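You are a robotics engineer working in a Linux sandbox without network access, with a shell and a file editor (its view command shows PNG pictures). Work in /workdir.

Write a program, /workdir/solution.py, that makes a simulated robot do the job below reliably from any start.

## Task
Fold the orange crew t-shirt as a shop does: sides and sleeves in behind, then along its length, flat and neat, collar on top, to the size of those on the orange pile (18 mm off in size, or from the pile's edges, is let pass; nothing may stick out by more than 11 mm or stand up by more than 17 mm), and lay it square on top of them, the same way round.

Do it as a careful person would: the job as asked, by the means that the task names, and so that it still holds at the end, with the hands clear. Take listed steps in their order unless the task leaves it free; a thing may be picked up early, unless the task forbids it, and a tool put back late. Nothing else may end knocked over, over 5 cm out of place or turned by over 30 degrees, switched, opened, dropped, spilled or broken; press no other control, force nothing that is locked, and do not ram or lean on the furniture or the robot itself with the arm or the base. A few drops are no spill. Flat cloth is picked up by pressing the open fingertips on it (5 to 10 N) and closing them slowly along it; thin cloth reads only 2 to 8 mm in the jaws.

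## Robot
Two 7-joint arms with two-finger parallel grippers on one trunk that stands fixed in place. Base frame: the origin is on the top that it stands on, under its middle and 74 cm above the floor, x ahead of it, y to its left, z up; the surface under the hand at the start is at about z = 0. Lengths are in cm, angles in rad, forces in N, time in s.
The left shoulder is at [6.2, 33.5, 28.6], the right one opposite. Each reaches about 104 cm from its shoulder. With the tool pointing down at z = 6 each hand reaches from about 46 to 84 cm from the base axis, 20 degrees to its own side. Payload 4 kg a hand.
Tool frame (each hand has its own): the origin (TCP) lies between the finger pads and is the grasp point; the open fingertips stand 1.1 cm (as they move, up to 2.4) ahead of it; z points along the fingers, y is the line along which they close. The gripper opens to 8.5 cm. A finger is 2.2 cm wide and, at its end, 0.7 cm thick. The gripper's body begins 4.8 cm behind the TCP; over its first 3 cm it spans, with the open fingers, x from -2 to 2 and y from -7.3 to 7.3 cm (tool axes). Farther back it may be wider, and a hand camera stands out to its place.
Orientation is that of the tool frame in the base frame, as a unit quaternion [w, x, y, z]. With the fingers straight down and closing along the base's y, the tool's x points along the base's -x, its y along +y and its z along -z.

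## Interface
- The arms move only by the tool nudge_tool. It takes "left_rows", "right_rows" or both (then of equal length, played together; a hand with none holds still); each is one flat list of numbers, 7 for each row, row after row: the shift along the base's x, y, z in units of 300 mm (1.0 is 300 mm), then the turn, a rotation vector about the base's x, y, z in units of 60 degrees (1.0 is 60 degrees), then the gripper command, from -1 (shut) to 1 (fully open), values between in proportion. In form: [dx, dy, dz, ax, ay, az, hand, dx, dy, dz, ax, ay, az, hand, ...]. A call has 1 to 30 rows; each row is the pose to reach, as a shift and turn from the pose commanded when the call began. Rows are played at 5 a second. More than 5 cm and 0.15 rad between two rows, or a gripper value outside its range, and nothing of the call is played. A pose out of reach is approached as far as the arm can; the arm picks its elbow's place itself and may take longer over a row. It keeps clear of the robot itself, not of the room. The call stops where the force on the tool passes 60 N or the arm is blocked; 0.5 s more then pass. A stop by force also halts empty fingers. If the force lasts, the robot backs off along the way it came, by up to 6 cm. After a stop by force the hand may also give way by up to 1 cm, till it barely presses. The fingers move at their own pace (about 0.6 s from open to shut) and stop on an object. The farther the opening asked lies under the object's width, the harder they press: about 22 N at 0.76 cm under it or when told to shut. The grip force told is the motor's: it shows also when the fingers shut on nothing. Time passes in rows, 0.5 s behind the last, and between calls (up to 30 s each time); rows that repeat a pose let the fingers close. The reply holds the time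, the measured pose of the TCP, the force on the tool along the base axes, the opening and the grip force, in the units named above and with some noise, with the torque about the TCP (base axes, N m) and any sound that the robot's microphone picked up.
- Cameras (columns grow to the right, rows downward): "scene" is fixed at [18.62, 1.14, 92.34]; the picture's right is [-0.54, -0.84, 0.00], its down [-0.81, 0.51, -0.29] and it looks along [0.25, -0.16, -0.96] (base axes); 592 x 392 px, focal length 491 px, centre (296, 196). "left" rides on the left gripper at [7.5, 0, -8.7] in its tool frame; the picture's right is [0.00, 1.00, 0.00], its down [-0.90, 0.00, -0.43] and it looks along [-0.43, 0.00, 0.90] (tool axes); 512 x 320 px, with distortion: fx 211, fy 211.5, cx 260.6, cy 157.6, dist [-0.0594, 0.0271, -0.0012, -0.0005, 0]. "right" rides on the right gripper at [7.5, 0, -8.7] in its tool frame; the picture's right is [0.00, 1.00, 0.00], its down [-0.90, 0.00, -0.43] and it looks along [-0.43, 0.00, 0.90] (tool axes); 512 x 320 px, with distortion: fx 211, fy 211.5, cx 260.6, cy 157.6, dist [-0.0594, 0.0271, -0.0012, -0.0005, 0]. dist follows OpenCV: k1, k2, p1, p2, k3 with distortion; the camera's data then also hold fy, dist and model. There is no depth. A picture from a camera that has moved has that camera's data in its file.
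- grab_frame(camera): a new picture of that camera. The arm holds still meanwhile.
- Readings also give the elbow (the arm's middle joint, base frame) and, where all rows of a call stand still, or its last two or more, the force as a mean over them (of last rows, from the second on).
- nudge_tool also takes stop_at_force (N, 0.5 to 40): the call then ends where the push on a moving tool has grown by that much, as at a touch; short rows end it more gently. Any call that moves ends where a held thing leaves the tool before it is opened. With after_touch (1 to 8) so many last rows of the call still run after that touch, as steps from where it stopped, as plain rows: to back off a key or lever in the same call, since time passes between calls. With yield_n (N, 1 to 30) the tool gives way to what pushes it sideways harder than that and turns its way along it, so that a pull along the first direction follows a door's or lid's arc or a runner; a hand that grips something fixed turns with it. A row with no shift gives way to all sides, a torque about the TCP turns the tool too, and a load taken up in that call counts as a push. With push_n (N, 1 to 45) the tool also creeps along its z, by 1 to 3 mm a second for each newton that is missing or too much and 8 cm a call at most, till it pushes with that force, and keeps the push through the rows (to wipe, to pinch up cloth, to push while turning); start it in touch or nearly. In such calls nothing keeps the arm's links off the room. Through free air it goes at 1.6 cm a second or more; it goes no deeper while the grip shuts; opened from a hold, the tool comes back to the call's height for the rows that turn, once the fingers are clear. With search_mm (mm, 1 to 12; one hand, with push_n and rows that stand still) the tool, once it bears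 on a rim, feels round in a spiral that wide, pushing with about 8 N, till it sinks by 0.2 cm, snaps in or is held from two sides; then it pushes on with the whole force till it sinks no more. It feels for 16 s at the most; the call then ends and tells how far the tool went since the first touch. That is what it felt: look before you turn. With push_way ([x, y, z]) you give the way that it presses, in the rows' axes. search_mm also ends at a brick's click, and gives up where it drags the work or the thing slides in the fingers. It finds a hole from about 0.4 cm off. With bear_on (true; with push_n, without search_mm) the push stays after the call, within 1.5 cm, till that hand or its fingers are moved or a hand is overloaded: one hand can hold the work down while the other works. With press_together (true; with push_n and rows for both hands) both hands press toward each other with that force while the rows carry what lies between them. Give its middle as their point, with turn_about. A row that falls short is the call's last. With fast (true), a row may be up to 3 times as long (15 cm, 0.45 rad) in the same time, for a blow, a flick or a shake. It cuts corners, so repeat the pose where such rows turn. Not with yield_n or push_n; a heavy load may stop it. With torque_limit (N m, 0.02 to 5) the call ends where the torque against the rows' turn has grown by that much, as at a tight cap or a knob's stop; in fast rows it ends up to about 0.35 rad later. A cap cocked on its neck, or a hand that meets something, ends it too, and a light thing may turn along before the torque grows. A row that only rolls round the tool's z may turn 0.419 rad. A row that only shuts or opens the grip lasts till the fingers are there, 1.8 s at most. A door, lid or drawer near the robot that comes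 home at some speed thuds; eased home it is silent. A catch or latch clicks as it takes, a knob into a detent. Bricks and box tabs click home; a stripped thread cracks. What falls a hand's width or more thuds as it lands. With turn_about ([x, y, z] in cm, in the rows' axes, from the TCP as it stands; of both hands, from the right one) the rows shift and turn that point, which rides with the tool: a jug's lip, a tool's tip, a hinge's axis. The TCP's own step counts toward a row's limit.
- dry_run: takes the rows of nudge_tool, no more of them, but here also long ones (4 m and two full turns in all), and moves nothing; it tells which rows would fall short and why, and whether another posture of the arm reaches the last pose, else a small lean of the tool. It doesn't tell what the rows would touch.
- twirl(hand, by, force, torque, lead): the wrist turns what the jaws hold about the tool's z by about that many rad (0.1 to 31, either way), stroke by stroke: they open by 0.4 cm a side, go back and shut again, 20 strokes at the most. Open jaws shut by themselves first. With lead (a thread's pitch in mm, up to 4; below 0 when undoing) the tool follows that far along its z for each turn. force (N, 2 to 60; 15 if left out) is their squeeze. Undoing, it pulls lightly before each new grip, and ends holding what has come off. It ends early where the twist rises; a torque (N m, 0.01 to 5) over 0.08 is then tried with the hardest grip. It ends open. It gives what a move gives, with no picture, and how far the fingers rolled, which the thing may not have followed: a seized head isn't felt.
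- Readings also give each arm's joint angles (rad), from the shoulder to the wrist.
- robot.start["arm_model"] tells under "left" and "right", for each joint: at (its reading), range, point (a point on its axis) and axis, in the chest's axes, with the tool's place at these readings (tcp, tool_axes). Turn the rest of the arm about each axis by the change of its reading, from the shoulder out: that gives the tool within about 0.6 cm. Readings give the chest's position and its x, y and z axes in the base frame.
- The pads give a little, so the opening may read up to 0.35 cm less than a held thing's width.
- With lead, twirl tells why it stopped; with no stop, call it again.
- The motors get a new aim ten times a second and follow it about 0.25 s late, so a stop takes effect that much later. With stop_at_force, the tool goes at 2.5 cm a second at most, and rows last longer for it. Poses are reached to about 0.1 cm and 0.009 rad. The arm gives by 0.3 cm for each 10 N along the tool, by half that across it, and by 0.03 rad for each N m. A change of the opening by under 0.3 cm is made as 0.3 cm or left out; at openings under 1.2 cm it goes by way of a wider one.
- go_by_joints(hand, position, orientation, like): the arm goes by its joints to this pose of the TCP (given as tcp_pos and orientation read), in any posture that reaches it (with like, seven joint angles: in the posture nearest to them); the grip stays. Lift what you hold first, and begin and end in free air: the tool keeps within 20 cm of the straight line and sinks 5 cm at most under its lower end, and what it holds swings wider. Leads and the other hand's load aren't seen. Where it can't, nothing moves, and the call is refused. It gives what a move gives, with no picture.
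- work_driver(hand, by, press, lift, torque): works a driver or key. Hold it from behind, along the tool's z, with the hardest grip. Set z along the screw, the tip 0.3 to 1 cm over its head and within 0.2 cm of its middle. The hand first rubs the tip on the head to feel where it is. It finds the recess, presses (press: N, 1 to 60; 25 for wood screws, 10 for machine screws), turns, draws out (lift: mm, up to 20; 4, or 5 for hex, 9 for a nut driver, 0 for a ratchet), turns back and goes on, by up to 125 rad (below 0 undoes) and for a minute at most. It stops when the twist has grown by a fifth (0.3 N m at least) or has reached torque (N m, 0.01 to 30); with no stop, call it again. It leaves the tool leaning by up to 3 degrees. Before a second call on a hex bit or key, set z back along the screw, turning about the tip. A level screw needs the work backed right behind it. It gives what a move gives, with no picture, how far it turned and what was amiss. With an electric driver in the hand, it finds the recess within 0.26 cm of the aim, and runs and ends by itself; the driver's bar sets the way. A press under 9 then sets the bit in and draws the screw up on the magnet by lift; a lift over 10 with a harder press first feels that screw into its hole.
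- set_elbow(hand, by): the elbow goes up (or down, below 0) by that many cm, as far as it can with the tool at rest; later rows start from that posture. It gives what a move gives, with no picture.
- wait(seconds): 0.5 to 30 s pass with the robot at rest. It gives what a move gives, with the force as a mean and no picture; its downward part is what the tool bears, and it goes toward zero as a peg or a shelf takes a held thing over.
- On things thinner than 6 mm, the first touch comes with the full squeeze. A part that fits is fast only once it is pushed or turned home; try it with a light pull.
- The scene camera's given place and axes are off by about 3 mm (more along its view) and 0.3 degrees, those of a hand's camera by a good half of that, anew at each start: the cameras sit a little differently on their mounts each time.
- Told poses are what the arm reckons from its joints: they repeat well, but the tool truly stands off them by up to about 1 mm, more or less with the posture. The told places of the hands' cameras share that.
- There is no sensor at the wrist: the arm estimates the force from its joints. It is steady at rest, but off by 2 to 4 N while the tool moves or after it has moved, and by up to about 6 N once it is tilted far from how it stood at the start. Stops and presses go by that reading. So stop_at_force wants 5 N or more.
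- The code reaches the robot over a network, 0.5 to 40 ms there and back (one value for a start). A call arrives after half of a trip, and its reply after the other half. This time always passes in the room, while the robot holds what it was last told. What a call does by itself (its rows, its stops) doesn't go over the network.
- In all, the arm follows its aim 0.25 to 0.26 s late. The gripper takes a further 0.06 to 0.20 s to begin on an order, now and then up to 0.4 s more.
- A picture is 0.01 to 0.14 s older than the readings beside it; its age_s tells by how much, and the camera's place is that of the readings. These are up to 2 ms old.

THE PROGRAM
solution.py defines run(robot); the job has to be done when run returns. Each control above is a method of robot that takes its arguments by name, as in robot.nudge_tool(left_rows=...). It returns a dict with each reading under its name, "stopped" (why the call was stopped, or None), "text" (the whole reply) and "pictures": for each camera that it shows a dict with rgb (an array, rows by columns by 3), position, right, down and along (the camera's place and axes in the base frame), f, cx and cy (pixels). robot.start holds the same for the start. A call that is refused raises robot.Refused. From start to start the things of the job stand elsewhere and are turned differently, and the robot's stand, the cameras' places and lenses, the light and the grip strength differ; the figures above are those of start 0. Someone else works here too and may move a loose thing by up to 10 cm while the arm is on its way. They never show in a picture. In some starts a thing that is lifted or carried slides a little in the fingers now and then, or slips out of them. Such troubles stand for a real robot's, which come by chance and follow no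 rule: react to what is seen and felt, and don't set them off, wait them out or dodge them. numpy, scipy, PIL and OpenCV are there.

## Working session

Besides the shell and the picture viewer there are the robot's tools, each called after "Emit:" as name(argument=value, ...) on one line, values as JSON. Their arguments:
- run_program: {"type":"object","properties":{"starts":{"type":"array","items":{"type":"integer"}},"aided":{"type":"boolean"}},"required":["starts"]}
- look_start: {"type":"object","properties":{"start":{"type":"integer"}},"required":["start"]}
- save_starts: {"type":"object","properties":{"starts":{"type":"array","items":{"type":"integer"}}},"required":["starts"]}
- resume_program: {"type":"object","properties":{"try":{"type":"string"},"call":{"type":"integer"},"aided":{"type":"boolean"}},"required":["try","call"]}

Start 0 reads:
time: 0.0
left_tcp_pos: [36.17, 10.43, 37.02]
left_orientation: [0.001, 0.0, 1.0, 0.0]
left_wrist_force: [0.0, 0.0, 0.0]
left_ft_torque: [0.0, 0.0, 0.0]
left_opening: 8.51
left_finger_force: 0.1
left_joint angles: [0.36, 0.168, -0.342, 1.482, 0.056, 1.501, 2.442]
left_elbow: [12.6, 31.1, 70.11]
right_tcp_pos: [47.51, -26.39, 35.16]
right_orientation: [0.001, 0.001, 1.0, 0.0]
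right_wrist_force: [0.0, 0.0, 0.0]
right_ft_torque: [0.0, 0.0, 0.0]
right_opening: 8.51
right_finger_force: 0.1
right_joint angles: [-0.602, 0.534, -1.297, 1.388, 0.513, 1.592, 2.499]
right_elbow: [22.6, -45.68, 65.09]
chest position: [-0.02, 0.01, 28.57]
chest axes: [[1.0, -0.0002, 0.0], [0.0002, 1.0, 0.0], [0.0, 0.0, 1.0]]
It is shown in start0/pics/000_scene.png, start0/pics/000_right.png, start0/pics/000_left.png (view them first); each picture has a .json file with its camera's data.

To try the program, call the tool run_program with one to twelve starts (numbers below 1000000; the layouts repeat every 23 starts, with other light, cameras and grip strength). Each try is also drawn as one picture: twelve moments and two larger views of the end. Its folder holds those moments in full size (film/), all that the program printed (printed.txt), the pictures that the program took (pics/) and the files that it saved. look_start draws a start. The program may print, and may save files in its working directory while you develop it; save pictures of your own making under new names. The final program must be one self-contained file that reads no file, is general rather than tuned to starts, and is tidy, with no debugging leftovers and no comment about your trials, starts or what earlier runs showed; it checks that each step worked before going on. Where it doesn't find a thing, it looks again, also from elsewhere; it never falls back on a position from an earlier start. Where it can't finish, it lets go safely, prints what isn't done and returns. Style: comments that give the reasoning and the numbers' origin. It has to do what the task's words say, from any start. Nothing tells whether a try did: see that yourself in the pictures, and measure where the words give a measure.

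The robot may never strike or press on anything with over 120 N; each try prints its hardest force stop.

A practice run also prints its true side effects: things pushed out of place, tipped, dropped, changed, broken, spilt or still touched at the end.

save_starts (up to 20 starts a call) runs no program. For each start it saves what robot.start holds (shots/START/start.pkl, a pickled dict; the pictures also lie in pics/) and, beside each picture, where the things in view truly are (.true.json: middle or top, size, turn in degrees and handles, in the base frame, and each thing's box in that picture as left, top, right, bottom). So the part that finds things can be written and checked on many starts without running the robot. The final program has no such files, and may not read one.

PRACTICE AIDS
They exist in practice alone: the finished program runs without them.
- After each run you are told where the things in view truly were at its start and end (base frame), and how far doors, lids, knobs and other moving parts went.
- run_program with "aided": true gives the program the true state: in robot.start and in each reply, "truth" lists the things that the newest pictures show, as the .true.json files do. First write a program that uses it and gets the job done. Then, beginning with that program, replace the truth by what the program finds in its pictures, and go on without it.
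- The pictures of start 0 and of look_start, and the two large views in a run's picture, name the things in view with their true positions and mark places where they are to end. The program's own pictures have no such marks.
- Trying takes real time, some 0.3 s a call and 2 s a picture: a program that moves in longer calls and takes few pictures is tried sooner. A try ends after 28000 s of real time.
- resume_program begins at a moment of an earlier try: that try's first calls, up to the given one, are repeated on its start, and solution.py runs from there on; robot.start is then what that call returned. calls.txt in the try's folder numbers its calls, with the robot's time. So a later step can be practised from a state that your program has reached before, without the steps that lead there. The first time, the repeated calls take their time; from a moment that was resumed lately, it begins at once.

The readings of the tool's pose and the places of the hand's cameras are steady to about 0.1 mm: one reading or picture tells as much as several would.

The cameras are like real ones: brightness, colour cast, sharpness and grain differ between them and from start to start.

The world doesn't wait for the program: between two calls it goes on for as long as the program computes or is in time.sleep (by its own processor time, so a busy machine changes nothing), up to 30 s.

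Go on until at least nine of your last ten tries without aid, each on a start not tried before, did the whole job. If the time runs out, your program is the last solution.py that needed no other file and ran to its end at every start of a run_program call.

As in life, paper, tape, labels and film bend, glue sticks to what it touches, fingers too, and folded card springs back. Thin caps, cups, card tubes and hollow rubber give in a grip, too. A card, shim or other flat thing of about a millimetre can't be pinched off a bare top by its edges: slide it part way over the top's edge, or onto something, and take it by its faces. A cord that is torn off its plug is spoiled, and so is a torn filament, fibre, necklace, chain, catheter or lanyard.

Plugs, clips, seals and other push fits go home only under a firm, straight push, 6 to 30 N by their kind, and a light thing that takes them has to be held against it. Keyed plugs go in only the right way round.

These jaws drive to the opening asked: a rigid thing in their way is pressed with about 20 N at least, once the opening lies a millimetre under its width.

```bash
cd /workdir; ls -laR . | head -50; cat start0/pics/*.json; nproc; free -g; python3 -c "import sys; print(sys.version)"; pip list 2>/dev/null
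```

```text
.:
total 16
drwxr-xr-x  4 agent agent 4096 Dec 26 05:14 .
drwxr-xr-x 22 root  root  4096 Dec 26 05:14 ..
drwxr-xr-x  2 agent agent 4096 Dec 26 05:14 pics
drwxr-xr-x  3 agent agent 4096 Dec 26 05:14 start0

./pics:
total 8
drwxr-xr-x 2 agent agent 4096 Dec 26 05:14 .
drwxr-xr-x 4 agent agent 4096 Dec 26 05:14 ..

./start0:
total 12
drwxr-xr-x 3 agent agent 4096 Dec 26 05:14 .
drwxr-xr-x 4 agent agent 4096 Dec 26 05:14 ..
drwxr-xr-x 2 agent agent 4096 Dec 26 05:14 pics

./start0/pics:
total 836
drwxr-xr-x 2 agent agent   4096 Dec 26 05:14 .
drwxr-xr-x 3 agent agent   4096 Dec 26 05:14 ..
-rw-r--r-- 1 agent agent    270 Jan  1  1970 000_left.json
-rw-r--r-- 1 agent agent 238446 Jan  1  1970 000_left.png
-rw-r--r-- 1 agent agent    269 Jan  1  1970 000_right.json
-rw-r--r-- 1 agent agent 187820 Jan  1  1970 000_right.png
-rw-r--r-- 1 agent agent    193 Jan  1  1970 000_scene.json
-rw-r--r-- 1 agent agent 404178 Jan  1  1970 000_scene.png
{"position": [28.62, 10.3, 45.64], "right": [-0.0012, 1.0, -0.0003], "down": [0.9019, 0.0012, 0.432], "along": [0.432, 0.0002, -0.9019], "f": 211.0, "cx": 260.6, "cy": 157.6, "fy": 211.5, "dist": [-0.0594, 0.0271, -0.0012, -0.0005, 0], "model": "radial", "age_s": 0.028}{"position": [39.91, -26.38, 43.99], "right": [0.0001, 1.0, 0.0], "down": [0.902, -0.0001, 0.4318], "along": [0.4318, -0.0001, -0.902], "f": 211.0, "cx": 260.6, "cy": 157.6, "fy": 211.5, "dist": [-0.0594, 0.0271, -0.0012, -0.0005, 0], "model": "radial", "age_s": 0.015}{"position": [18.62, 1.14, 92.34], "right": [-0.5363, -0.844, 0.0], "down": [-0.8075, 0.5131, -0.2908], "along": [0.2455, -0.156, -0.9568], "f": 491.1, "cx": 296.0, "cy": 196.0, "age_s": 0.103}2
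               total        used        free      shared  buff/cache   available
Mem:               3           0           3           0           0           3
Swap:              0           0           0
3.13.15 (main, Aug  5 2026, 12:25:43) [GCC 15.3.0]
```

View /workdir/start0/pics/000_scene.png

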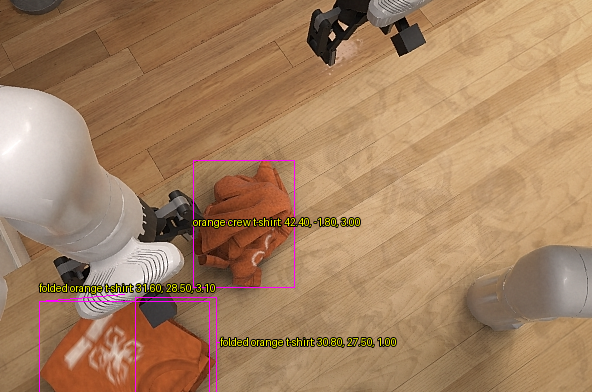

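View /workdir/start0/pics/000_right.png

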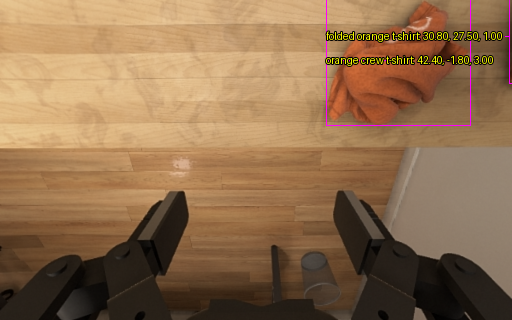

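View /workdir/start0/pics/000_left.png

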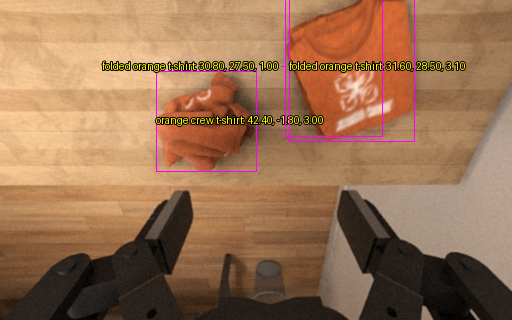

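Emit:
save_starts(starts=[0,1,2,3,4,5,6,7,8,9,10,11])

```text
shots/0: start.pkl, pics/000_scene.true.json, pics/000_right.true.json, pics/000_left.true.json
shots/1: start.pkl, pics/000_scene.true.json, pics/000_right.true.json, pics/000_left.true.json
shots/2: start.pkl, pics/000_scene.true.json, pics/000_right.true.json, pics/000_left.true.json
shots/3: start.pkl, pics/000_scene.true.json, pics/000_right.true.json, pics/000_left.true.json
shots/4: start.pkl, pics/000_scene.true.json, pics/000_right.true.json, pics/000_left.true.json
shots/5: start.pkl, pics/000_scene.true.json, pics/000_right.true.json, pics/000_left.true.json
shots/6: start.pkl, pics/000_scene.true.json, pics/000_right.true.json, pics/000_left.true.json
shots/7: start.pkl, pics/000_scene.true.json, pics/000_right.true.json, pics/000_left.true.json
shots/8: start.pkl, pics/000_scene.true.json, pics/000_right.true.json, pics/000_left.true.json
shots/9: start.pkl, pics/000_scene.true.json, pics/000_right.true.json, pics/000_left.true.json
shots/10: start.pkl, pics/000_scene.true.json, pics/000_right.true.json, pics/000_left.true.json
shots/11: start.pkl, pics/000_scene.true.json, pics/000_right.true.json, pics/000_left.true.json
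```

Emit:
save_starts(starts=[12,13,14,15,16,17,18,19,20,21,22,23])

```text
shots/12: start.pkl, pics/000_scene.true.json, pics/000_right.true.json, pics/000_left.true.json
shots/13: start.pkl, pics/000_scene.true.json, pics/000_right.true.json, pics/000_left.true.json
shots/14: start.pkl, pics/000_scene.true.json, pics/000_right.true.json, pics/000_left.true.json
shots/15: start.pkl, pics/000_scene.true.json, pics/000_right.true.json, pics/000_left.true.json
shots/16: start.pkl, pics/000_scene.true.json, pics/000_right.true.json, pics/000_left.true.json
shots/17: start.pkl, pics/000_scene.true.json, pics/000_right.true.json, pics/000_left.true.json
shots/18: start.pkl, pics/000_scene.true.json, pics/000_right.true.json, pics/000_left.true.json
shots/19: start.pkl, pics/000_scene.true.json, pics/000_right.true.json, pics/000_left.true.json
shots/20: start.pkl, pics/000_scene.true.json, pics/000_right.true.json, pics/000_left.true.json
shots/21: start.pkl, pics/000_scene.true.json, pics/000_right.true.json, pics/000_left.true.json
shots/22: start.pkl, pics/000_scene.true.json, pics/000_right.true.json, pics/000_left.true.json
shots/23: start.pkl, pics/000_scene.true.json, pics/000_right.true.json, pics/000_left.true.json
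```

```bash
cd /workdir; ls -R shots/0; cat shots/0/pics/000_scene.true.json; echo; cat shots/1/pics/000_scene.true.json; python3 -c "
import pickle
d=pickle.load(open('shots/0/start.pkl','rb'))
for k,v in d.items():
    if k!='pictures': print(k,':',v)
for k,v in d['pictures'].items():
    print(k,{a:(b if a!='rgb' else b.shape) for a,b in v.items()})
import numpy,scipy,cv2,PIL
print(numpy.__version__,scipy.__version__,cv2.__version__,PIL.__version__)
"; python3 -c "help('modules')" 2>/dev/null | head -80; which gcc g++ cc clang; lscpu | head -40
```

```text
shots/0:
pics
start.pkl

shots/0/pics:
000_left.json
000_left.png
000_left.true.json
000_right.json
000_right.png
000_right.true.json
000_scene.json
000_scene.png
000_scene.true.json
{"time_s": 0.0, "things": [{"name": "orange crew t-shirt", "centre": [42.4, -1.8, 3.0], "corners": [[51.8, -11.2, 1.5], [43.3, 8.8, 1.3], [31.0, 1.8, 0.6], [42.4, -11.8, 0.9]], "top_z": 8.8, "own_corners": [[50.2, -3.7, 0.2], [43.5, 1.1, 0.5], [43.5, 6.8, 0.1], [48.0, -10.6, 0.1]], "lies_open": 0.18, "neck": [32.5, 0.6, 0.9], "box": [193, 160, 294, 287]}, {"name": "folded orange t-shirt", "centre": [31.6, 28.5, 3.1], "size": [21.5, 24.4, 2.1], "yaw": 113.0, "tilt": 0, "foot_top_z": [2.1, 4.1], "box": [39, 301, 209, 392]}, {"name": "folded orange t-shirt", "centre": [30.8, 27.5, 1.0], "size": [21.5, 24.4, 2.1], "yaw": 111.0, "tilt": 0, "foot_top_z": [-0.2, 2.2], "box": [135, 297, 216, 392]}]}
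{"time_s": 0.0, "things": [{"name": "orange crew t-shirt", "centre": [33.5, -16.7, 3.0], "corners": [[44.3, -24.6, 1.5], [32.9, -6.1, 1.3], [21.8, -14.9, 0.6], [35.1, -26.6, 0.9]], "top_z": 8.8, "own_corners": [[41.5, -17.5, 0.2], [34.2, -13.6, 0.5], [33.4, -8.0, 0.1], [40.4, -24.6, 0.1]], "lies_open": 0.18, "neck": [23.4, -15.8, 0.9], "box": [318, 247, 433, 354]}]}stopped : None
text : time: 0.0
left_tcp_pos: [36.17, 10.43, 37.02]
left_orientation: [0.001, 0.0, 1.0, 0.0]
left_wrist_force: [0.0, 0.0, 0.0]
left_ft_torque: [0.0, 0.0, 0.0]
left_opening: 8.51
left_finger_force: 0.1
left_joint angles: [0.36, 0.168, -0.342, 1.482, 0.056, 1.501, 2.442]
left_elbow: [12.6, 31.1, 70.11]
right_tcp_pos: [47.51, -26.39, 35.16]
right_orientation: [0.001, 0.001, 1.0, 0.0]
right_wrist_force: [0.0, 0.0, 0.0]
right_ft_torque: [0.0, 0.0, 0.0]
right_opening: 8.51
right_finger_force: 0.1
right_joint angles: [-0.602, 0.534, -1.297, 1.388, 0.513, 1.592, 2.499]
right_elbow: [22.6, -45.68, 65.09]
chest position: [-0.02, 0.01, 28.57]
chest axes: [[1.0, -0.0002, 0.0], [0.0002, 1.0, 0.0], [0.0, 0.0, 1.0]]
time : 0.0
left_tcp_pos : [36.17, 10.43, 37.02]
left_orientation : [0.001, 0.0, 1.0, 0.0]
left_wrist_force : [0.0, 0.0, 0.0]
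left_ft_torque : [0.0, 0.0, 0.0]
left_opening : 8.51
left_finger_force : 0.1
left_joint angles : [0.36, 0.168, -0.342, 1.482, 0.056, 1.501, 2.442]
left_elbow : [12.6, 31.1, 70.11]
right_tcp_pos : [47.51, -26.39, 35.16]
right_orientation : [0.001, 0.001, 1.0, 0.0]
right_wrist_force : [0.0, 0.0, 0.0]
right_ft_torque : [0.0, 0.0, 0.0]
right_opening : 8.51
right_finger_force : 0.1
right_joint angles : [-0.602, 0.534, -1.297, 1.388, 0.513, 1.592, 2.499]
right_elbow : [22.6, -45.68, 65.09]
chest position : [-0.02, 0.01, 28.57]
chest axes : [[1.0, -0.0002, 0.0], [0.0002, 1.0, 0.0], [0.0, 0.0, 1.0]]
arm_model : {'left': {'at': [0.35901, 0.16738, -0.34139, 1.48231, 0.05655, 1.50029, 2.44084], 'range': [[-3.05433, 3.05433], [-2.19911, 2.19911], [-3.05433, 3.05433], [0.03491, 2.53073], [-3.05433, 3.05433], [-2.04204, 2.04204], [-3.05433, 3.05433]], 'point': [[6.0, 33.0, -12.83], [6.19, 33.5, 0.0], [9.69, 32.87, 20.75], [12.57, 31.15, 41.53], [28.06, 17.27, 40.12], [36.13, 10.44, 39.38], [36.15, 10.43, 22.64]], 'axis': [[0.0, 0.0, -1.0], [0.3514, 0.9362, 0.0], [0.156, -0.0585, 0.986], [0.6402, 0.7662, -0.0558], [0.763, -0.6426, -0.0693], [0.6442, 0.7648, 0.0007], [0.0013, -0.0002, -1.0]], 'slides': [False, False, False, False, False, False, False], 'tcp': [36.16, 10.42, 8.43], 'tool_axes': [[-1.0, -0.0007, -0.0013], [-0.0007, 1.0, -0.0002], [0.0013, -0.0002, -1.0]]}, 'right': {'at': [-0.60249, 0.5339, -1.2973, 1.38666, 0.51278, 1.59209, 2.50001], 'range': [[-3.05433, 3.05433], [-2.19911, 2.19911], [-3.05433, 3.05433], [0.03491, 2.53073], [-3.05433, 3.05433], [-2.04204, 2.04204], [-3.05433, 3.05433]], 'point': [[6.0, -33.0, -12.83], [5.7, -33.44, 0.0], [14.16, -40.03, 18.11], [22.64, -45.66, 36.54], [39.01, -32.76, 37.32], [47.49, -26.42, 37.55], [47.5, -26.4, 20.81]], 'axis': [[0.0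, 0.0, 1.0], [0.5666, 0.824, 0.0], [-0.4193, 0.2884, -0.8608], [-0.5299, 0.6922, 0.49], [-0.8015, -0.5976, -0.0224], [-0.5978, 0.8017, -0.0006], [-0.0012, -0.0002, 1.0]], 'slides': [False, False, False, False, False, False, False], 'tcp': [47.51, -26.4, 6.6], 'tool_axes': [[-1.0, 0.0008, -0.0012], [0.0008, 1.0, 0.0002], [0.0012, 0.0002, -1.0]]}}
scene {'position': array([18.62,  1.14, 92.34]), 'right': array([-0.5363, -0.844 ,  0.    ]), 'down': array([-0.8075,  0.5131, -0.2908]), 'along': array([ 0.2455, -0.156 , -0.9568]), 'f': 491.1, 'cx': 296.0, 'cy': 196.0, 'age_s': 0.103, 'rgb': (392, 592, 3)}
right {'position': array([ 39.91, -26.38,  43.99]), 'right': array([1.e-04, 1.e+00, 0.e+00]), 'down': array([ 9.020e-01, -1.000e-04,  4.318e-01]), 'along': array([ 4.318e-01, -1.000e-04, -9.020e-01]), 'f': 211.0, 'cx': 260.6, 'cy': 157.6, 'fy': 211.5, 'dist': array([-0.0594,  0.0271, -0.0012, -0.0005,  0.    ]), 'model': 'radial', 'age_s': 0.015, 'rgb': (320, 512, 3)}
left {'position': array([28.62, 10.3 , 45.64]), 'right': array([-1.2e-03,  1.0e+00, -3.0e-04]), 'down': array([0.9019, 0.0012, 0.432 ]), 'along': array([ 4.320e-01,  2.000e-04, -9.019e-01]), 'f': 211.0, 'cx': 260.6, 'cy': 157.6, 'fy': 211.5, 'dist': array([-0.0594,  0.0271, -0.0012, -0.0005,  0.    ]), 'model': 'radial', 'age_s': 0.028, 'rgb': (320, 512, 3)}
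2.3.5 1.16.1 4.12.0 12.3.0

Please wait a moment while I gather a list of all available modules...

OpenGL              _stat               fcntl               readline
PIL                 _statistics         filecmp             reprlib
__future__          _string             fileinput           resource
__hello__           _strptime           fnmatch             rlcompleter
__phello__          _struct             fractions           robot_link
_abc                _suggestions        fsspec              runpy
_aix_support        _symtable           ftplib              sched
_android_support    _sysconfig          functools           scipy
_apple_support      _sysconfigdata__linux_x86_64-linux-gnu gc                  secrets
_ast                _testbuffer         genericpath         select
_asyncio            _testcapi           getopt              selectors
_bisect             _testclinic         getpass             shelve
_blake2             _testclinic_limited gettext             shlex
_bz2                _testexternalinspection glfw                shutil
_codecs             _testimportmultiple glob                signal
_codecs_cn          _testinternalcapi   graphlib            site
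_codecs_hk          _testlimitedcapi    grp                 smtplib
_codecs_iso2022     _testmultiphase     gzip                socket
_codecs_jp          _testsinglephase    hashlib             socketserver
_codecs_kr          _thread             heapq               sqlite3
_codecs_tw          _threading_local    hmac                sre_compile
_collections        _tokenize           html                sre_constants
_collections_abc    _tracemalloc        http                sre_parse
_colorize           _typing             idlelib             ssl
_compat_pickle      _uuid               imaplib             stat
_compression        _warnings           importlib           statistics
_contextvars        _weakref            importlib_resources string
_csv                _weakrefset         inspect             stringprep
_ctypes             _xxtestfuzz         io                  struct
_ctypes_test        _zoneinfo           ipaddress           subprocess
_curses             abc                 itertools           symtable
_curses_panel       absl                json                sys
_datetime           antigravity         keyword             sysconfig
_dbm                argparse            linecache           syslog
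_decimal            array               locale              tabnanny
_elementtree        ast                 logging             tarfile
_functools          asyncio             lzma                tempfile
_gdbm               atexit              mailbox             termios
_hashlib            base64              marshal             test
_heapq              bdb                 math                textwrap
_imp                binascii            mimetypes           this
_interpchannels     bisect              mmap                threading
_interpqueues       builtins            modulefinder        time
_interpreters       bz2                 mujoco              timeit
_io                 cProfile            multiprocessing     tkinter
_ios_support        calendar            netrc               token
_json               cmath               ntpath              tokenize
_locale             cmd                 nturl2path          tomllib
_lsprof             code                numbers             trace
_lzma               codecs              numpy               traceback
_markupbase         codeop              opcode              tracemalloc
_md5                collections         operator            tty
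_multibytecodec     colorsys            optparse            turtle
_multiprocessing    compileall          os                  turtledemo
_opcode             concurrent          pathlib             types
_opcode_metadata    configparser        pdb                 typing
_operator           contextlib          pickle              typing_extensions
_osx_support        contextvars         pickletools         unicodedata
_pickle             copy                pkgutil             unittest
_posixshmem         copyreg             platform            urllib
_posixsubprocess    csv                 plistlib            uuid
_py_abc             ctypes              poplib              venv
_pydatetime         curses              posix               warnings
_pydecimal          cv2                 posixpath           wave
_pyio               dataclasses         pprint              weakref
_pylong             datetime            profile             webbrowser
_pyrepl             dbm                 pstats              wsgiref
_queue              decimal             pty                 xml
_random             difflib             pwd                 xmlrpc
_sha1               dis                 py_compile          xxlimited
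_sha2               doctest             pyclbr              xxlimited_35
_sha3               email               pydoc               xxsubtype
_signal             encodings           pydoc_data          zipapp
_sitebuiltins       ensurepip           pyexpat             zipfile
_socket             enum                queue               zipimport
_sqlite3            errno               quopri              zipp
_sre                etils               random              zlibwhich: no gcc in (/usr/local/sbin:/usr/local/bin:/usr/sbin:/usr/bin:/sbin:/bin)
which: no g++ in (/usr/local/sbin:/usr/local/bin:/usr/sbin:/usr/bin:/sbin:/bin)
which: no cc in (/usr/local/sbin:/usr/local/bin:/usr/sbin:/usr/bin:/sbin:/bin)
which: no clang in (/usr/local/sbin:/usr/local/bin:/usr/sbin:/usr/bin:/sbin:/bin)
bash: lscpu: command not found
```

```bash
cd /workdir; mkdir -p dev; cat > dev/sheet.py <<'E'
import pickle, numpy as np, cv2, json
ims=[]
for s in range(24):
    d=pickle.load(open(f'shots/{s}/start.pkl','rb'))
    im=d['pictures']['scene']['rgb'].copy()
    cv2.putText(im,str(s),(10,30),0,1,(255,255,0),2)
    ims.append(im)
    th={}
    for c in ['scene','left','right']:
        for t in json.load(open(f'shots/{s}/pics/000_{c}.true.json'))['things']:
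            t.pop('box')
            th[(t['name'],tuple(t['centre']))]=t
    p=d['pictures']['scene']
    print(s,'cam',p['position'],p['along'],p['f'],p['rgb'].shape,'L',d['left_tcp_pos'],'R',d['right_tcp_pos'],d['chest position'])
    for t in th.values(): print('    ',{k:v for k,v in t.items() if k not in('corners',)})
for k in range(2):
    rows=[np.hstack(ims[k*12+r*3:k*12+r*3+3]) for r in range(4)]
    cv2.imwrite(f'dev/sheet{k}.png',np.vstack(rows)[:,:,::-1])
E
python3 dev/sheet.py
```

```text
Traceback (most recent call last):
  File "/workdir/dev/sheet.py", line 11, in <module>
    t.pop('box')
    ~~~~~^^^^^^^
KeyError: 'box'
```

View /workdir/dev/sheet0.png

```text
The path /workdir/dev/sheet0.png does not exist. Please provide a valid path.
```

View /workdir/dev/sheet1.png

```text
The path /workdir/dev/sheet1.png does not exist. Please provide a valid path.
```

```bash
cd /workdir; sed -i "s/t.pop('box')/t.pop('box',None)/; s/tuple(t\['centre'\])/str(t.get('centre'))/" dev/sheet.py; python3 dev/sheet.py
```

```text
0 cam [18.62  1.14 92.34] [ 0.2455 -0.156  -0.9568] 491.1 (392, 592, 3) L [36.17, 10.43, 37.02] R [47.51, -26.39, 35.16] [-0.02, 0.01, 28.57]
     {'name': 'orange crew t-shirt', 'centre': [42.4, -1.8, 3.0], 'top_z': 8.8, 'own_corners': [[50.2, -3.7, 0.2], [43.5, 1.1, 0.5], [43.5, 6.8, 0.1], [48.0, -10.6, 0.1]], 'lies_open': 0.18, 'neck': [32.5, 0.6, 0.9]}
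     {'name': 'folded orange t-shirt', 'centre': [31.6, 28.5, 3.1], 'size': [21.5, 24.4, 2.1], 'yaw': 113.0, 'tilt': 0, 'foot_top_z': [2.1, 4.1]}
     {'name': 'folded orange t-shirt', 'centre': [30.8, 27.5, 1.0], 'size': [21.5, 24.4, 2.1], 'yaw': 111.0, 'tilt': 0, 'foot_top_z': [-0.2, 2.2]}
1 cam [ 15.26 -14.17  92.44] [ 0.2236  0.2178 -0.95  ] 538.5 (392, 592, 3) L [45.88, 2.53, 36.99] R [52.28, -35.52, 28.06] [-0.0, -0.0, 28.58]
     {'name': 'orange crew t-shirt', 'centre': [33.5, -16.7, 3.0], 'top_z': 8.8, 'own_corners': [[41.5, -17.5, 0.2], [34.2, -13.6, 0.5], [33.4, -8.0, 0.1], [40.4, -24.6, 0.1]], 'lies_open': 0.18, 'neck': [23.4, -15.8, 0.9]}
2 cam [13.38 27.06 83.93] [ 0.4861 -0.1168 -0.8661] 538.5 (392, 592, 3) L [38.47, 38.4, 36.1] R [37.64, 0.34, 28.56] [0.02, -0.0, 28.57]
     {'name': 'orange crew t-shirt', 'centre': [51.8, 32.3, 3.0], 'top_z': 8.8, 'own_corners': [[55.1, 25.0, 0.2], [54.7, 33.3, 0.5], [59.2, 36.8, 0.1], [48.4, 22.4, 0.1]], 'lies_open': 0.18, 'neck': [47.4, 41.5, 0.9]}
3 cam [ 0.74 -1.59 90.35] [ 0.3687 -0.0264 -0.9292] 486.8 (392, 592, 3) L [45.47, 6.81, 36.98] R [47.71, -26.06, 27.2] [-0.01, 0.0, 28.57]
     {'name': 'orange crew t-shirt', 'centre': [27.2, -7.8, 3.0], 'top_z': 8.8, 'own_corners': [[35.0, -9.6, 0.2], [28.2, -4.9, 0.5], [28.0, 0.8, 0.1], [33.1, -16.5, 0.1]], 'lies_open': 0.18, 'neck': [17.2, -5.8, 0.9]}
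     {'name': 'folded orange t-shirt', 'centre': [31.2, 30.0, 3.1], 'size': [21.5, 24.4, 2.1], 'yaw': 95.0, 'tilt': 0, 'foot_top_z': [2.1, 4.1]}
4 cam [ 41.31   0.44 102.01] [-0.3458 -0.0283 -0.9379] 538.5 (392, 592, 3) L [44.46, 11.57, 31.25] R [50.98, -30.41, 28.83] [-0.0, -0.01, 28.57]
     {'name': 'orange crew t-shirt', 'centre': [19.6, -3.7, 3.0], 'top_z': 8.8, 'own_corners': [[24.4, -10.1, 0.2], [22.2, -2.1, 0.5], [25.8, 2.3, 0.1], [18.4, -14.1, 0.1]], 'lies_open': 0.18, 'neck': [13.3, 4.3, 0.9]}
     {'name': 'folded orange t-shirt', 'centre': [46.7, 35.0, 3.1], 'size': [21.5, 24.4, 2.1], 'yaw': 63.0, 'tilt': 0, 'foot_top_z': [2.1, 4.1]}
     {'name': 'folded orange t-shirt', 'centre': [45.1, 34.7, 1.0], 'size': [21.5, 24.4, 2.1], 'yaw': 61.0, 'tilt': 0, 'foot_top_z': [-0.2, 2.2]}
5 cam [54.27 14.51 86.54] [-0.193   0.1296 -0.9726] 538.5 (392, 592, 3) L [45.7, 42.77, 31.05] R [37.35, 4.79, 31.78] [-0.0, 0.0, 28.6]
     {'name': 'orange crew t-shirt', 'centre': [55.5, 28.2, 3.0], 'top_z': 8.8, 'own_corners': [[56.4, 20.2, 0.2], [58.6, 28.2, 0.5], [63.9, 30.2, 0.1], [49.2, 19.8, 0.1]], 'lies_open': 0.18, 'neck': [54.2, 38.3, 0.9]}
     {'name': 'folded orange t-shirt', 'centre': [74.5, 50.3, 3.1], 'size': [21.5, 24.4, 2.1], 'yaw': 56.0, 'tilt': 0, 'foot_top_z': [2.1, 4.1]}
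     {'name': 'folded orange t-shirt', 'centre': [72.8, 50.1, 1.0], 'size': [21.5, 24.4, 2.1], 'yaw': 54.0, 'tilt': 0, 'foot_top_z': [-0.2, 2.2]}
6 cam [12.   -6.09 95.59] [ 0.3228 -0.1548 -0.9337] 416.7 (392, 592, 3) L [54.31, -1.8, 29.78] R [41.89, -57.61, 27.08] [0.01, -0.01, 28.57]
     {'name': 'orange crew t-shirt', 'centre': [27.4, -27.3, 3.0], 'top_z': 8.8, 'own_corners': [[35.4, -26.3, 0.2], [27.4, -24.2, 0.5], [25.4, -18.9, 0.1], [35.8, -33.6, 0.1]], 'lies_open': 0.18, 'neck': [17.3, -28.7, 0.9]}
     {'name': 'folded orange t-shirt', 'centre': [28.4, 20.9, 3.1], 'size': [21.5, 24.4, 2.1], 'yaw': 94.0, 'tilt': 0, 'foot_top_z': [2.1, 4.1]}
7 cam [72.32 18.22 88.29] [-0.5191 -0.0482 -0.8533] 538.5 (392, 592, 3) L [49.64, 38.29, 26.49] R [45.38, -7.41, 28.41] [0.02, -0.01, 28.57]
     {'name': 'orange crew t-shirt', 'centre': [42.5, 20.8, 3.0], 'top_z': 8.8, 'own_corners': [[44.7, 13.1, 0.2], [45.6, 21.3, 0.5], [50.5, 24.1, 0.1], [37.6, 11.5, 0.1]], 'lies_open': 0.18, 'neck': [39.6, 30.6, 0.9]}
     {'name': 'folded orange t-shirt', 'centre': [70.7, 48.5, 3.1], 'size': [21.5, 24.4, 2.1], 'yaw': 50.0, 'tilt': 0, 'foot_top_z': [2.1, 4.1]}
     {'name': 'folded orange t-shirt', 'centre': [69.3, 48.8, 1.0], 'size': [21.5, 24.4, 2.1], 'yaw': 47.0, 'tilt': 0, 'foot_top_z': [-0.2, 2.2]}
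8 cam [ 23.13  54.51 131.2 ] [ 0.0059 -0.2166 -0.9762] 538.5 (392, 592, 3) L [38.63, 51.78, 31.59] R [37.47, 3.38, 27.59] [0.0, -0.0, 28.57]
     {'name': 'orange crew t-shirt', 'centre': [17.5, 57.6, 3.0], 'top_z': 8.8, 'own_corners': [[25.4, 56.3, 0.2], [18.3, 60.6, 0.5], [17.9, 66.2, 0.1], [23.8, 49.2, 0.1]], 'lies_open': 0.18, 'neck': [7.4, 59.1, 0.9]}
9 cam [38.88 11.41 99.6 ] [-0.1147  0.1256 -0.9854] 538.5 (392, 592, 3) L [47.85, 49.31, 26.55] R [37.62, -1.81, 26.55] [-0.0, 0.0, 28.59]
     {'name': 'orange crew t-shirt', 'centre': [35.7, 13.9, 3.0], 'top_z': 8.8, 'own_corners': [[38.8, 6.4, 0.2], [38.7, 14.7, 0.5], [43.3, 18.0, 0.1], [31.9, 4.1, 0.1]], 'lies_open': 0.18, 'neck': [31.7, 23.2, 0.9]}
     {'name': 'folded orange t-shirt', 'centre': [51.9, 40.8, 3.1], 'size': [21.5, 24.4, 2.1], 'yaw': 19.0, 'tilt': 0, 'foot_top_z': [2.1, 4.1]}
     {'name': 'folded orange t-shirt', 'centre': [50.9, 41.2, 1.0], 'size': [21.5, 24.4, 2.1], 'yaw': 16.0, 'tilt': 0, 'foot_top_z': [-0.2, 2.2]}
10 cam [ 38.97   1.68 101.23] [-0.0418 -0.0052 -0.9991] 333.7 (392, 592, 3) L [49.92, 37.99, 27.45] R [49.88, -33.47, 27.5] [-0.02, 0.02, 28.59]
     {'name': 'orange crew t-shirt', 'centre': [38.3, 12.0, 3.0], 'top_z': 8.8, 'own_corners': [[43.2, 5.6, 0.2], [40.9, 13.6, 0.5], [44.5, 18.0, 0.1], [37.2, 1.5, 0.1]], 'lies_open': 0.18, 'neck': [32.0, 20.0, 0.9]}
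     {'name': 'folded orange t-shirt', 'centre': [69.5, 47.1, 3.1], 'size': [21.5, 24.4, 2.1], 'yaw': 78.0, 'tilt': 0, 'foot_top_z': [2.1, 4.1]}
     {'name': 'folded orange t-shirt', 'centre': [68.5, 46.8, 1.0], 'size': [21.5, 24.4, 2.1], 'yaw': 75.0, 'tilt': 0, 'foot_top_z': [-0.2, 2.2]}
11 cam [36.29 10.3  92.07] [-0.1046  0.1835 -0.9774] 538.5 (392, 592, 3) L [41.5, 45.63, 26.13] R [37.6, 1.19, 26.66] [-0.01, 0.0, 28.58]
     {'name': 'orange crew t-shirt', 'centre': [40.6, 15.5, 3.0], 'top_z': 8.8, 'own_corners': [[42.6, 7.7, 0.2], [43.7, 15.9, 0.5], [48.7, 18.6, 0.1], [35.5, 6.3, 0.1]], 'lies_open': 0.18, 'neck': [38.0, 25.3, 0.9]}
     {'name': 'folded orange t-shirt', 'centre': [53.1, 46.0, 3.1], 'size': [21.5, 24.4, 2.1], 'yaw': 62.0, 'tilt': 0, 'foot_top_z': [2.1, 4.1]}
     {'name': 'folded orange t-shirt', 'centre': [51.4, 45.8, 1.0], 'size': [21.5, 24.4, 2.1], 'yaw': 59.0, 'tilt': 0, 'foot_top_z': [-0.2, 2.2]}
12 cam [ 29.84   7.11 101.51] [ 0.1586  0.1548 -0.9751] 538.5 (392, 592, 3) L [40.44, 36.39, 33.64] R [49.91, -33.44, 24.5] [-0.04, 0.02, 28.57]
     {'name': 'orange crew t-shirt', 'centre': [48.2, 19.3, 3.0], 'top_z': 8.8, 'own_corners': [[54.7, 14.5, 0.2], [50.3, 21.5, 0.5], [52.4, 26.8, 0.1], [50.1, 9.0, 0.1]], 'lies_open': 0.18, 'neck': [39.9, 25.2, 0.9]}
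13 cam [58.24 30.84 86.5 ] [-0.3363 -0.061  -0.9398] 538.5 (392, 592, 3) L [41.2, 47.29, 29.63] R [37.2, 5.36, 26.87] [-0.01, -0.01, 28.57]
     {'name': 'orange crew t-shirt', 'centre': [51.6, 23.3, 3.0], 'top_z': 8.8, 'own_corners': [[54.7, 15.9, 0.2], [54.5, 24.2, 0.5], [59.1, 27.7, 0.1], [47.9, 13.5, 0.1]], 'lies_open': 0.18, 'neck': [47.4, 32.6, 0.9]}
     {'name': 'folded orange t-shirt', 'centre': [60.0, 53.3, 3.1], 'size': [21.5, 24.4, 2.1], 'yaw': 38.0, 'tilt': 0, 'foot_top_z': [2.1, 4.1]}
     {'name': 'folded orange t-shirt', 'centre': [59.6, 54.2, 1.0], 'size': [21.5, 24.4, 2.1], 'yaw': 35.0, 'tilt': 0, 'foot_top_z': [-0.2, 2.2]}
14 cam [25.62 13.86 93.52] [ 0.1288  0.2959 -0.9465] 521.8 (392, 592, 3) L [48.02, 49.58, 35.2] R [37.31, 4.91, 30.68] [-0.01, -0.01, 28.57]
     {'name': 'orange crew t-shirt', 'centre': [39.8, 39.5, 3.0], 'top_z': 8.8, 'own_corners': [[47.7, 38.3, 0.2], [40.6, 42.5, 0.5], [40.0, 48.1, 0.1], [46.3, 31.3, 0.1]], 'lies_open': 0.18, 'neck': [29.7, 40.8, 0.9]}
     {'name': 'folded orange t-shirt', 'centre': [35.8, 67.7, 3.1], 'size': [21.5, 24.4, 2.1], 'yaw': 107.0, 'tilt': 0, 'foot_top_z': [2.1, 4.1]}
     {'name': 'folded orange t-shirt', 'centre': [34.9, 66.4, 1.0], 'size': [21.5, 24.4, 2.1], 'yaw': 105.0, 'tilt': 0, 'foot_top_z': [-0.2, 2.2]}
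15 cam [19.87 -5.97 89.62] [ 0.1747  0.3242 -0.9297] 538.5 (392, 592, 3) L [45.44, 29.85, 32.81] R [44.94, -9.85, 30.44] [0.01, 0.01, 28.58]
     {'name': 'orange crew t-shirt', 'centre': [36.8, 10.6, 3.0], 'top_z': 8.8, 'own_corners': [[38.2, 2.7, 0.2], [39.9, 10.8, 0.5], [45.1, 13.1, 0.1], [31.0, 1.8, 0.1]], 'lies_open': 0.18, 'neck': [34.9, 20.6, 0.9]}
     {'name': 'folded orange t-shirt', 'centre': [54.4, 37.1, 3.1], 'size': [21.5, 24.4, 2.1], 'yaw': 24.0, 'tilt': 0, 'foot_top_z': [2.1, 4.1]}
     {'name': 'folded orange t-shirt', 'centre': [53.5, 37.6, 1.0], 'size': [21.5, 24.4, 2.1], 'yaw': 22.0, 'tilt': 0, 'foot_top_z': [-0.2, 2.2]}
16 cam [18.97 23.61 92.16] [ 0.2141  0.1289 -0.9683] 538.5 (392, 592, 3) L [40.25, 52.99, 34.32] R [37.42, 4.52, 29.2] [0.0, -0.02, 28.58]
     {'name': 'orange crew t-shirt', 'centre': [46.8, 30.3, 3.0], 'top_z': 8.8, 'own_corners': [[50.9, 23.4, 0.2], [49.6, 31.6, 0.5], [53.7, 35.6, 0.1], [44.5, 20.1, 0.1]], 'lies_open': 0.18, 'neck': [41.5, 39.0, 0.9]}
     {'name': 'folded orange t-shirt', 'centre': [67.7, 53.9, 3.1], 'size': [21.5, 24.4, 2.1], 'yaw': 53.0, 'tilt': 0, 'foot_top_z': [2.1, 4.1]}
     {'name': 'folded orange t-shirt', 'centre': [66.1, 54.0, 1.0], 'size': [21.5, 24.4, 2.1], 'yaw': 50.0, 'tilt': 0, 'foot_top_z': [-0.2, 2.2]}
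17 cam [45.27 33.02 93.08] [-0.043  -0.1861 -0.9816] 538.5 (392, 592, 3) L [42.65, 53.64, 26.58] R [37.34, 4.67, 33.53] [0.0, -0.01, 28.59]
     {'name': 'orange crew t-shirt', 'centre': [55.6, 37.7, 3.0], 'top_z': 8.8, 'own_corners': [[60.5, 31.3, 0.2], [58.2, 39.3, 0.5], [61.7, 43.7, 0.1], [54.5, 27.2, 0.1]], 'lies_open': 0.18, 'neck': [49.2, 45.7, 0.9]}
     {'name': 'folded orange t-shirt', 'centre': [71.0, 57.5, 3.1], 'size': [21.5, 24.4, 2.1], 'yaw': 56.0, 'tilt': 0, 'foot_top_z': [2.1, 4.1]}
     {'name': 'folded orange t-shirt', 'centre': [69.4, 57.4, 1.0], 'size': [21.5, 24.4, 2.1], 'yaw': 53.0, 'tilt': 0, 'foot_top_z': [-0.2, 2.2]}
18 cam [ 26.29 -33.89  94.7 ] [ 0.0346  0.2916 -0.9559] 538.5 (392, 592, 3) L [45.39, -7.33, 37.05] R [42.46, -45.87, 26.67] [-0.01, -0.01, 28.6]
     {'name': 'orange crew t-shirt', 'centre': [31.3, -23.5, 3.0], 'top_z': 8.8, 'own_corners': [[39.4, -24.0, 0.2], [31.9, -20.5, 0.5], [30.8, -14.9, 0.1], [38.5, -31.2, 0.1]], 'lies_open': 0.18, 'neck': [21.2, -23.1, 0.9]}
19 cam [20.97 11.7  92.33] [ 0.065  -0.2774 -0.9586] 538.5 (392, 592, 3) L [42.0, 18.68, 36.33] R [43.44, -15.27, 28.41] [-0.02, 0.0, 28.6]
     {'name': 'orange crew t-shirt', 'centre': [31.9, 2.6, 3.0], 'top_z': 8.8, 'own_corners': [[39.1, -0.8, 0.2], [33.5, 5.2, 0.5], [34.6, 10.8, 0.1], [35.7, -7.1, 0.1]], 'lies_open': 0.18, 'neck': [22.6, 6.8, 0.9]}
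     {'name': 'folded orange t-shirt', 'centre': [34.4, 38.7, 3.1], 'size': [21.5, 24.4, 2.1], 'yaw': 67.0, 'tilt': 0, 'foot_top_z': [2.1, 4.1]}
     {'name': 'folded orange t-shirt', 'centre': [33.4, 38.4, 1.0], 'size': [21.5, 24.4, 2.1], 'yaw': 65.0, 'tilt': 0, 'foot_top_z': [-0.2, 2.2]}
20 cam [59.75 29.06 91.16] [-0.3546 -0.1255 -0.9266] 538.5 (392, 592, 3) L [42.0, 46.54, 31.84] R [37.26, -5.06, 34.24] [-0.01, 0.0, 28.58]
     {'name': 'orange crew t-shirt', 'centre': [47.2, 24.1, 3.0], 'top_z': 8.8, 'own_corners': [[50.9, 16.9, 0.2], [50.1, 25.2, 0.5], [54.4, 28.9, 0.1], [44.3, 14.0, 0.1]], 'lies_open': 0.18, 'neck': [42.4, 33.0, 0.9]}
     {'name': 'folded orange t-shirt', 'centre': [66.6, 41.2, 3.1], 'size': [21.5, 24.4, 2.1], 'yaw': 71.0, 'tilt': 0, 'foot_top_z': [2.1, 4.1]}
     {'name': 'folded orange t-shirt', 'centre': [65.5, 41.1, 1.0], 'size': [21.5, 24.4, 2.1], 'yaw': 68.0, 'tilt': 0, 'foot_top_z': [-0.2, 2.2]}
21 cam [ 75.7   -3.7  128.84] [-0.4631 -0.0521 -0.8848] 538.5 (392, 592, 3) L [43.08, 16.03, 32.83] R [44.18, -31.66, 30.93] [0.01, 0.03, 28.56]
     {'name': 'orange crew t-shirt', 'centre': [27.4, -0.4, 3.0], 'top_z': 8.8, 'own_corners': [[29.8, -8.1, 0.2], [30.4, 0.2, 0.5], [35.3, 3.2, 0.1], [22.8, -9.8, 0.1]], 'lies_open': 0.18, 'neck': [24.2, 9.3, 0.9]}
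     {'name': 'folded orange t-shirt', 'centre': [43.6, 28.3, 3.1], 'size': [21.5, 24.4, 2.1], 'yaw': 19.0, 'tilt': 0, 'foot_top_z': [2.1, 4.1]}
     {'name': 'folded orange t-shirt', 'centre': [42.5, 28.6, 1.0], 'size': [21.5, 24.4, 2.1], 'yaw': 16.0, 'tilt': 0, 'foot_top_z': [-0.2, 2.2]}
22 cam [58.02 25.4  95.44] [-0.3223 -0.0095 -0.9466] 538.5 (392, 592, 3) L [47.87, 49.35, 36.27] R [37.43, -3.27, 30.46] [-0.01, 0.01, 28.58]
     {'name': 'orange crew t-shirt', 'centre': [46.0, 11.8, 3.0], 'top_z': 8.8, 'own_corners': [[46.9, 3.9, 0.2], [49.0, 11.8, 0.5], [54.4, 13.8, 0.1], [39.7, 3.4, 0.1]], 'lies_open': 0.18, 'neck': [44.7, 21.9, 0.9]}
     {'name': 'folded orange t-shirt', 'centre': [67.5, 50.9, 3.1], 'size': [21.5, 24.4, 2.1], 'yaw': 60.0, 'tilt': 0, 'foot_top_z': [2.1, 4.1]}
     {'name': 'folded orange t-shirt', 'centre': [65.9, 50.7, 1.0], 'size': [21.5, 24.4, 2.1], 'yaw': 57.0, 'tilt': 0, 'foot_top_z': [-0.2, 2.2]}
23 cam [ 15.45 -13.85  89.74] [ 0.2476  0.0318 -0.9683] 538.5 (392, 592, 3) L [36.92, 7.25, 36.36] R [46.79, -27.63, 31.73] [-0.0, -0.0, 28.57]
     {'name': 'orange crew t-shirt', 'centre': [42.4, -1.8, 3.0], 'top_z': 8.8, 'own_corners': [[50.2, -3.7, 0.2], [43.5, 1.1, 0.5], [43.5, 6.8, 0.1], [48.0, -10.6, 0.1]], 'lies_open': 0.18, 'neck': [32.5, 0.6, 0.9]}
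     {'name': 'folded orange t-shirt', 'centre': [31.6, 28.5, 3.1], 'size': [21.5, 24.4, 2.1], 'yaw': 113.0, 'tilt': 0, 'foot_top_z': [2.1, 4.1]}
     {'name': 'folded orange t-shirt', 'centre': [30.8, 27.5, 1.0], 'size': [21.5, 24.4, 2.1], 'yaw': 111.0, 'tilt': 0, 'foot_top_z': [-0.2, 2.2]}
```

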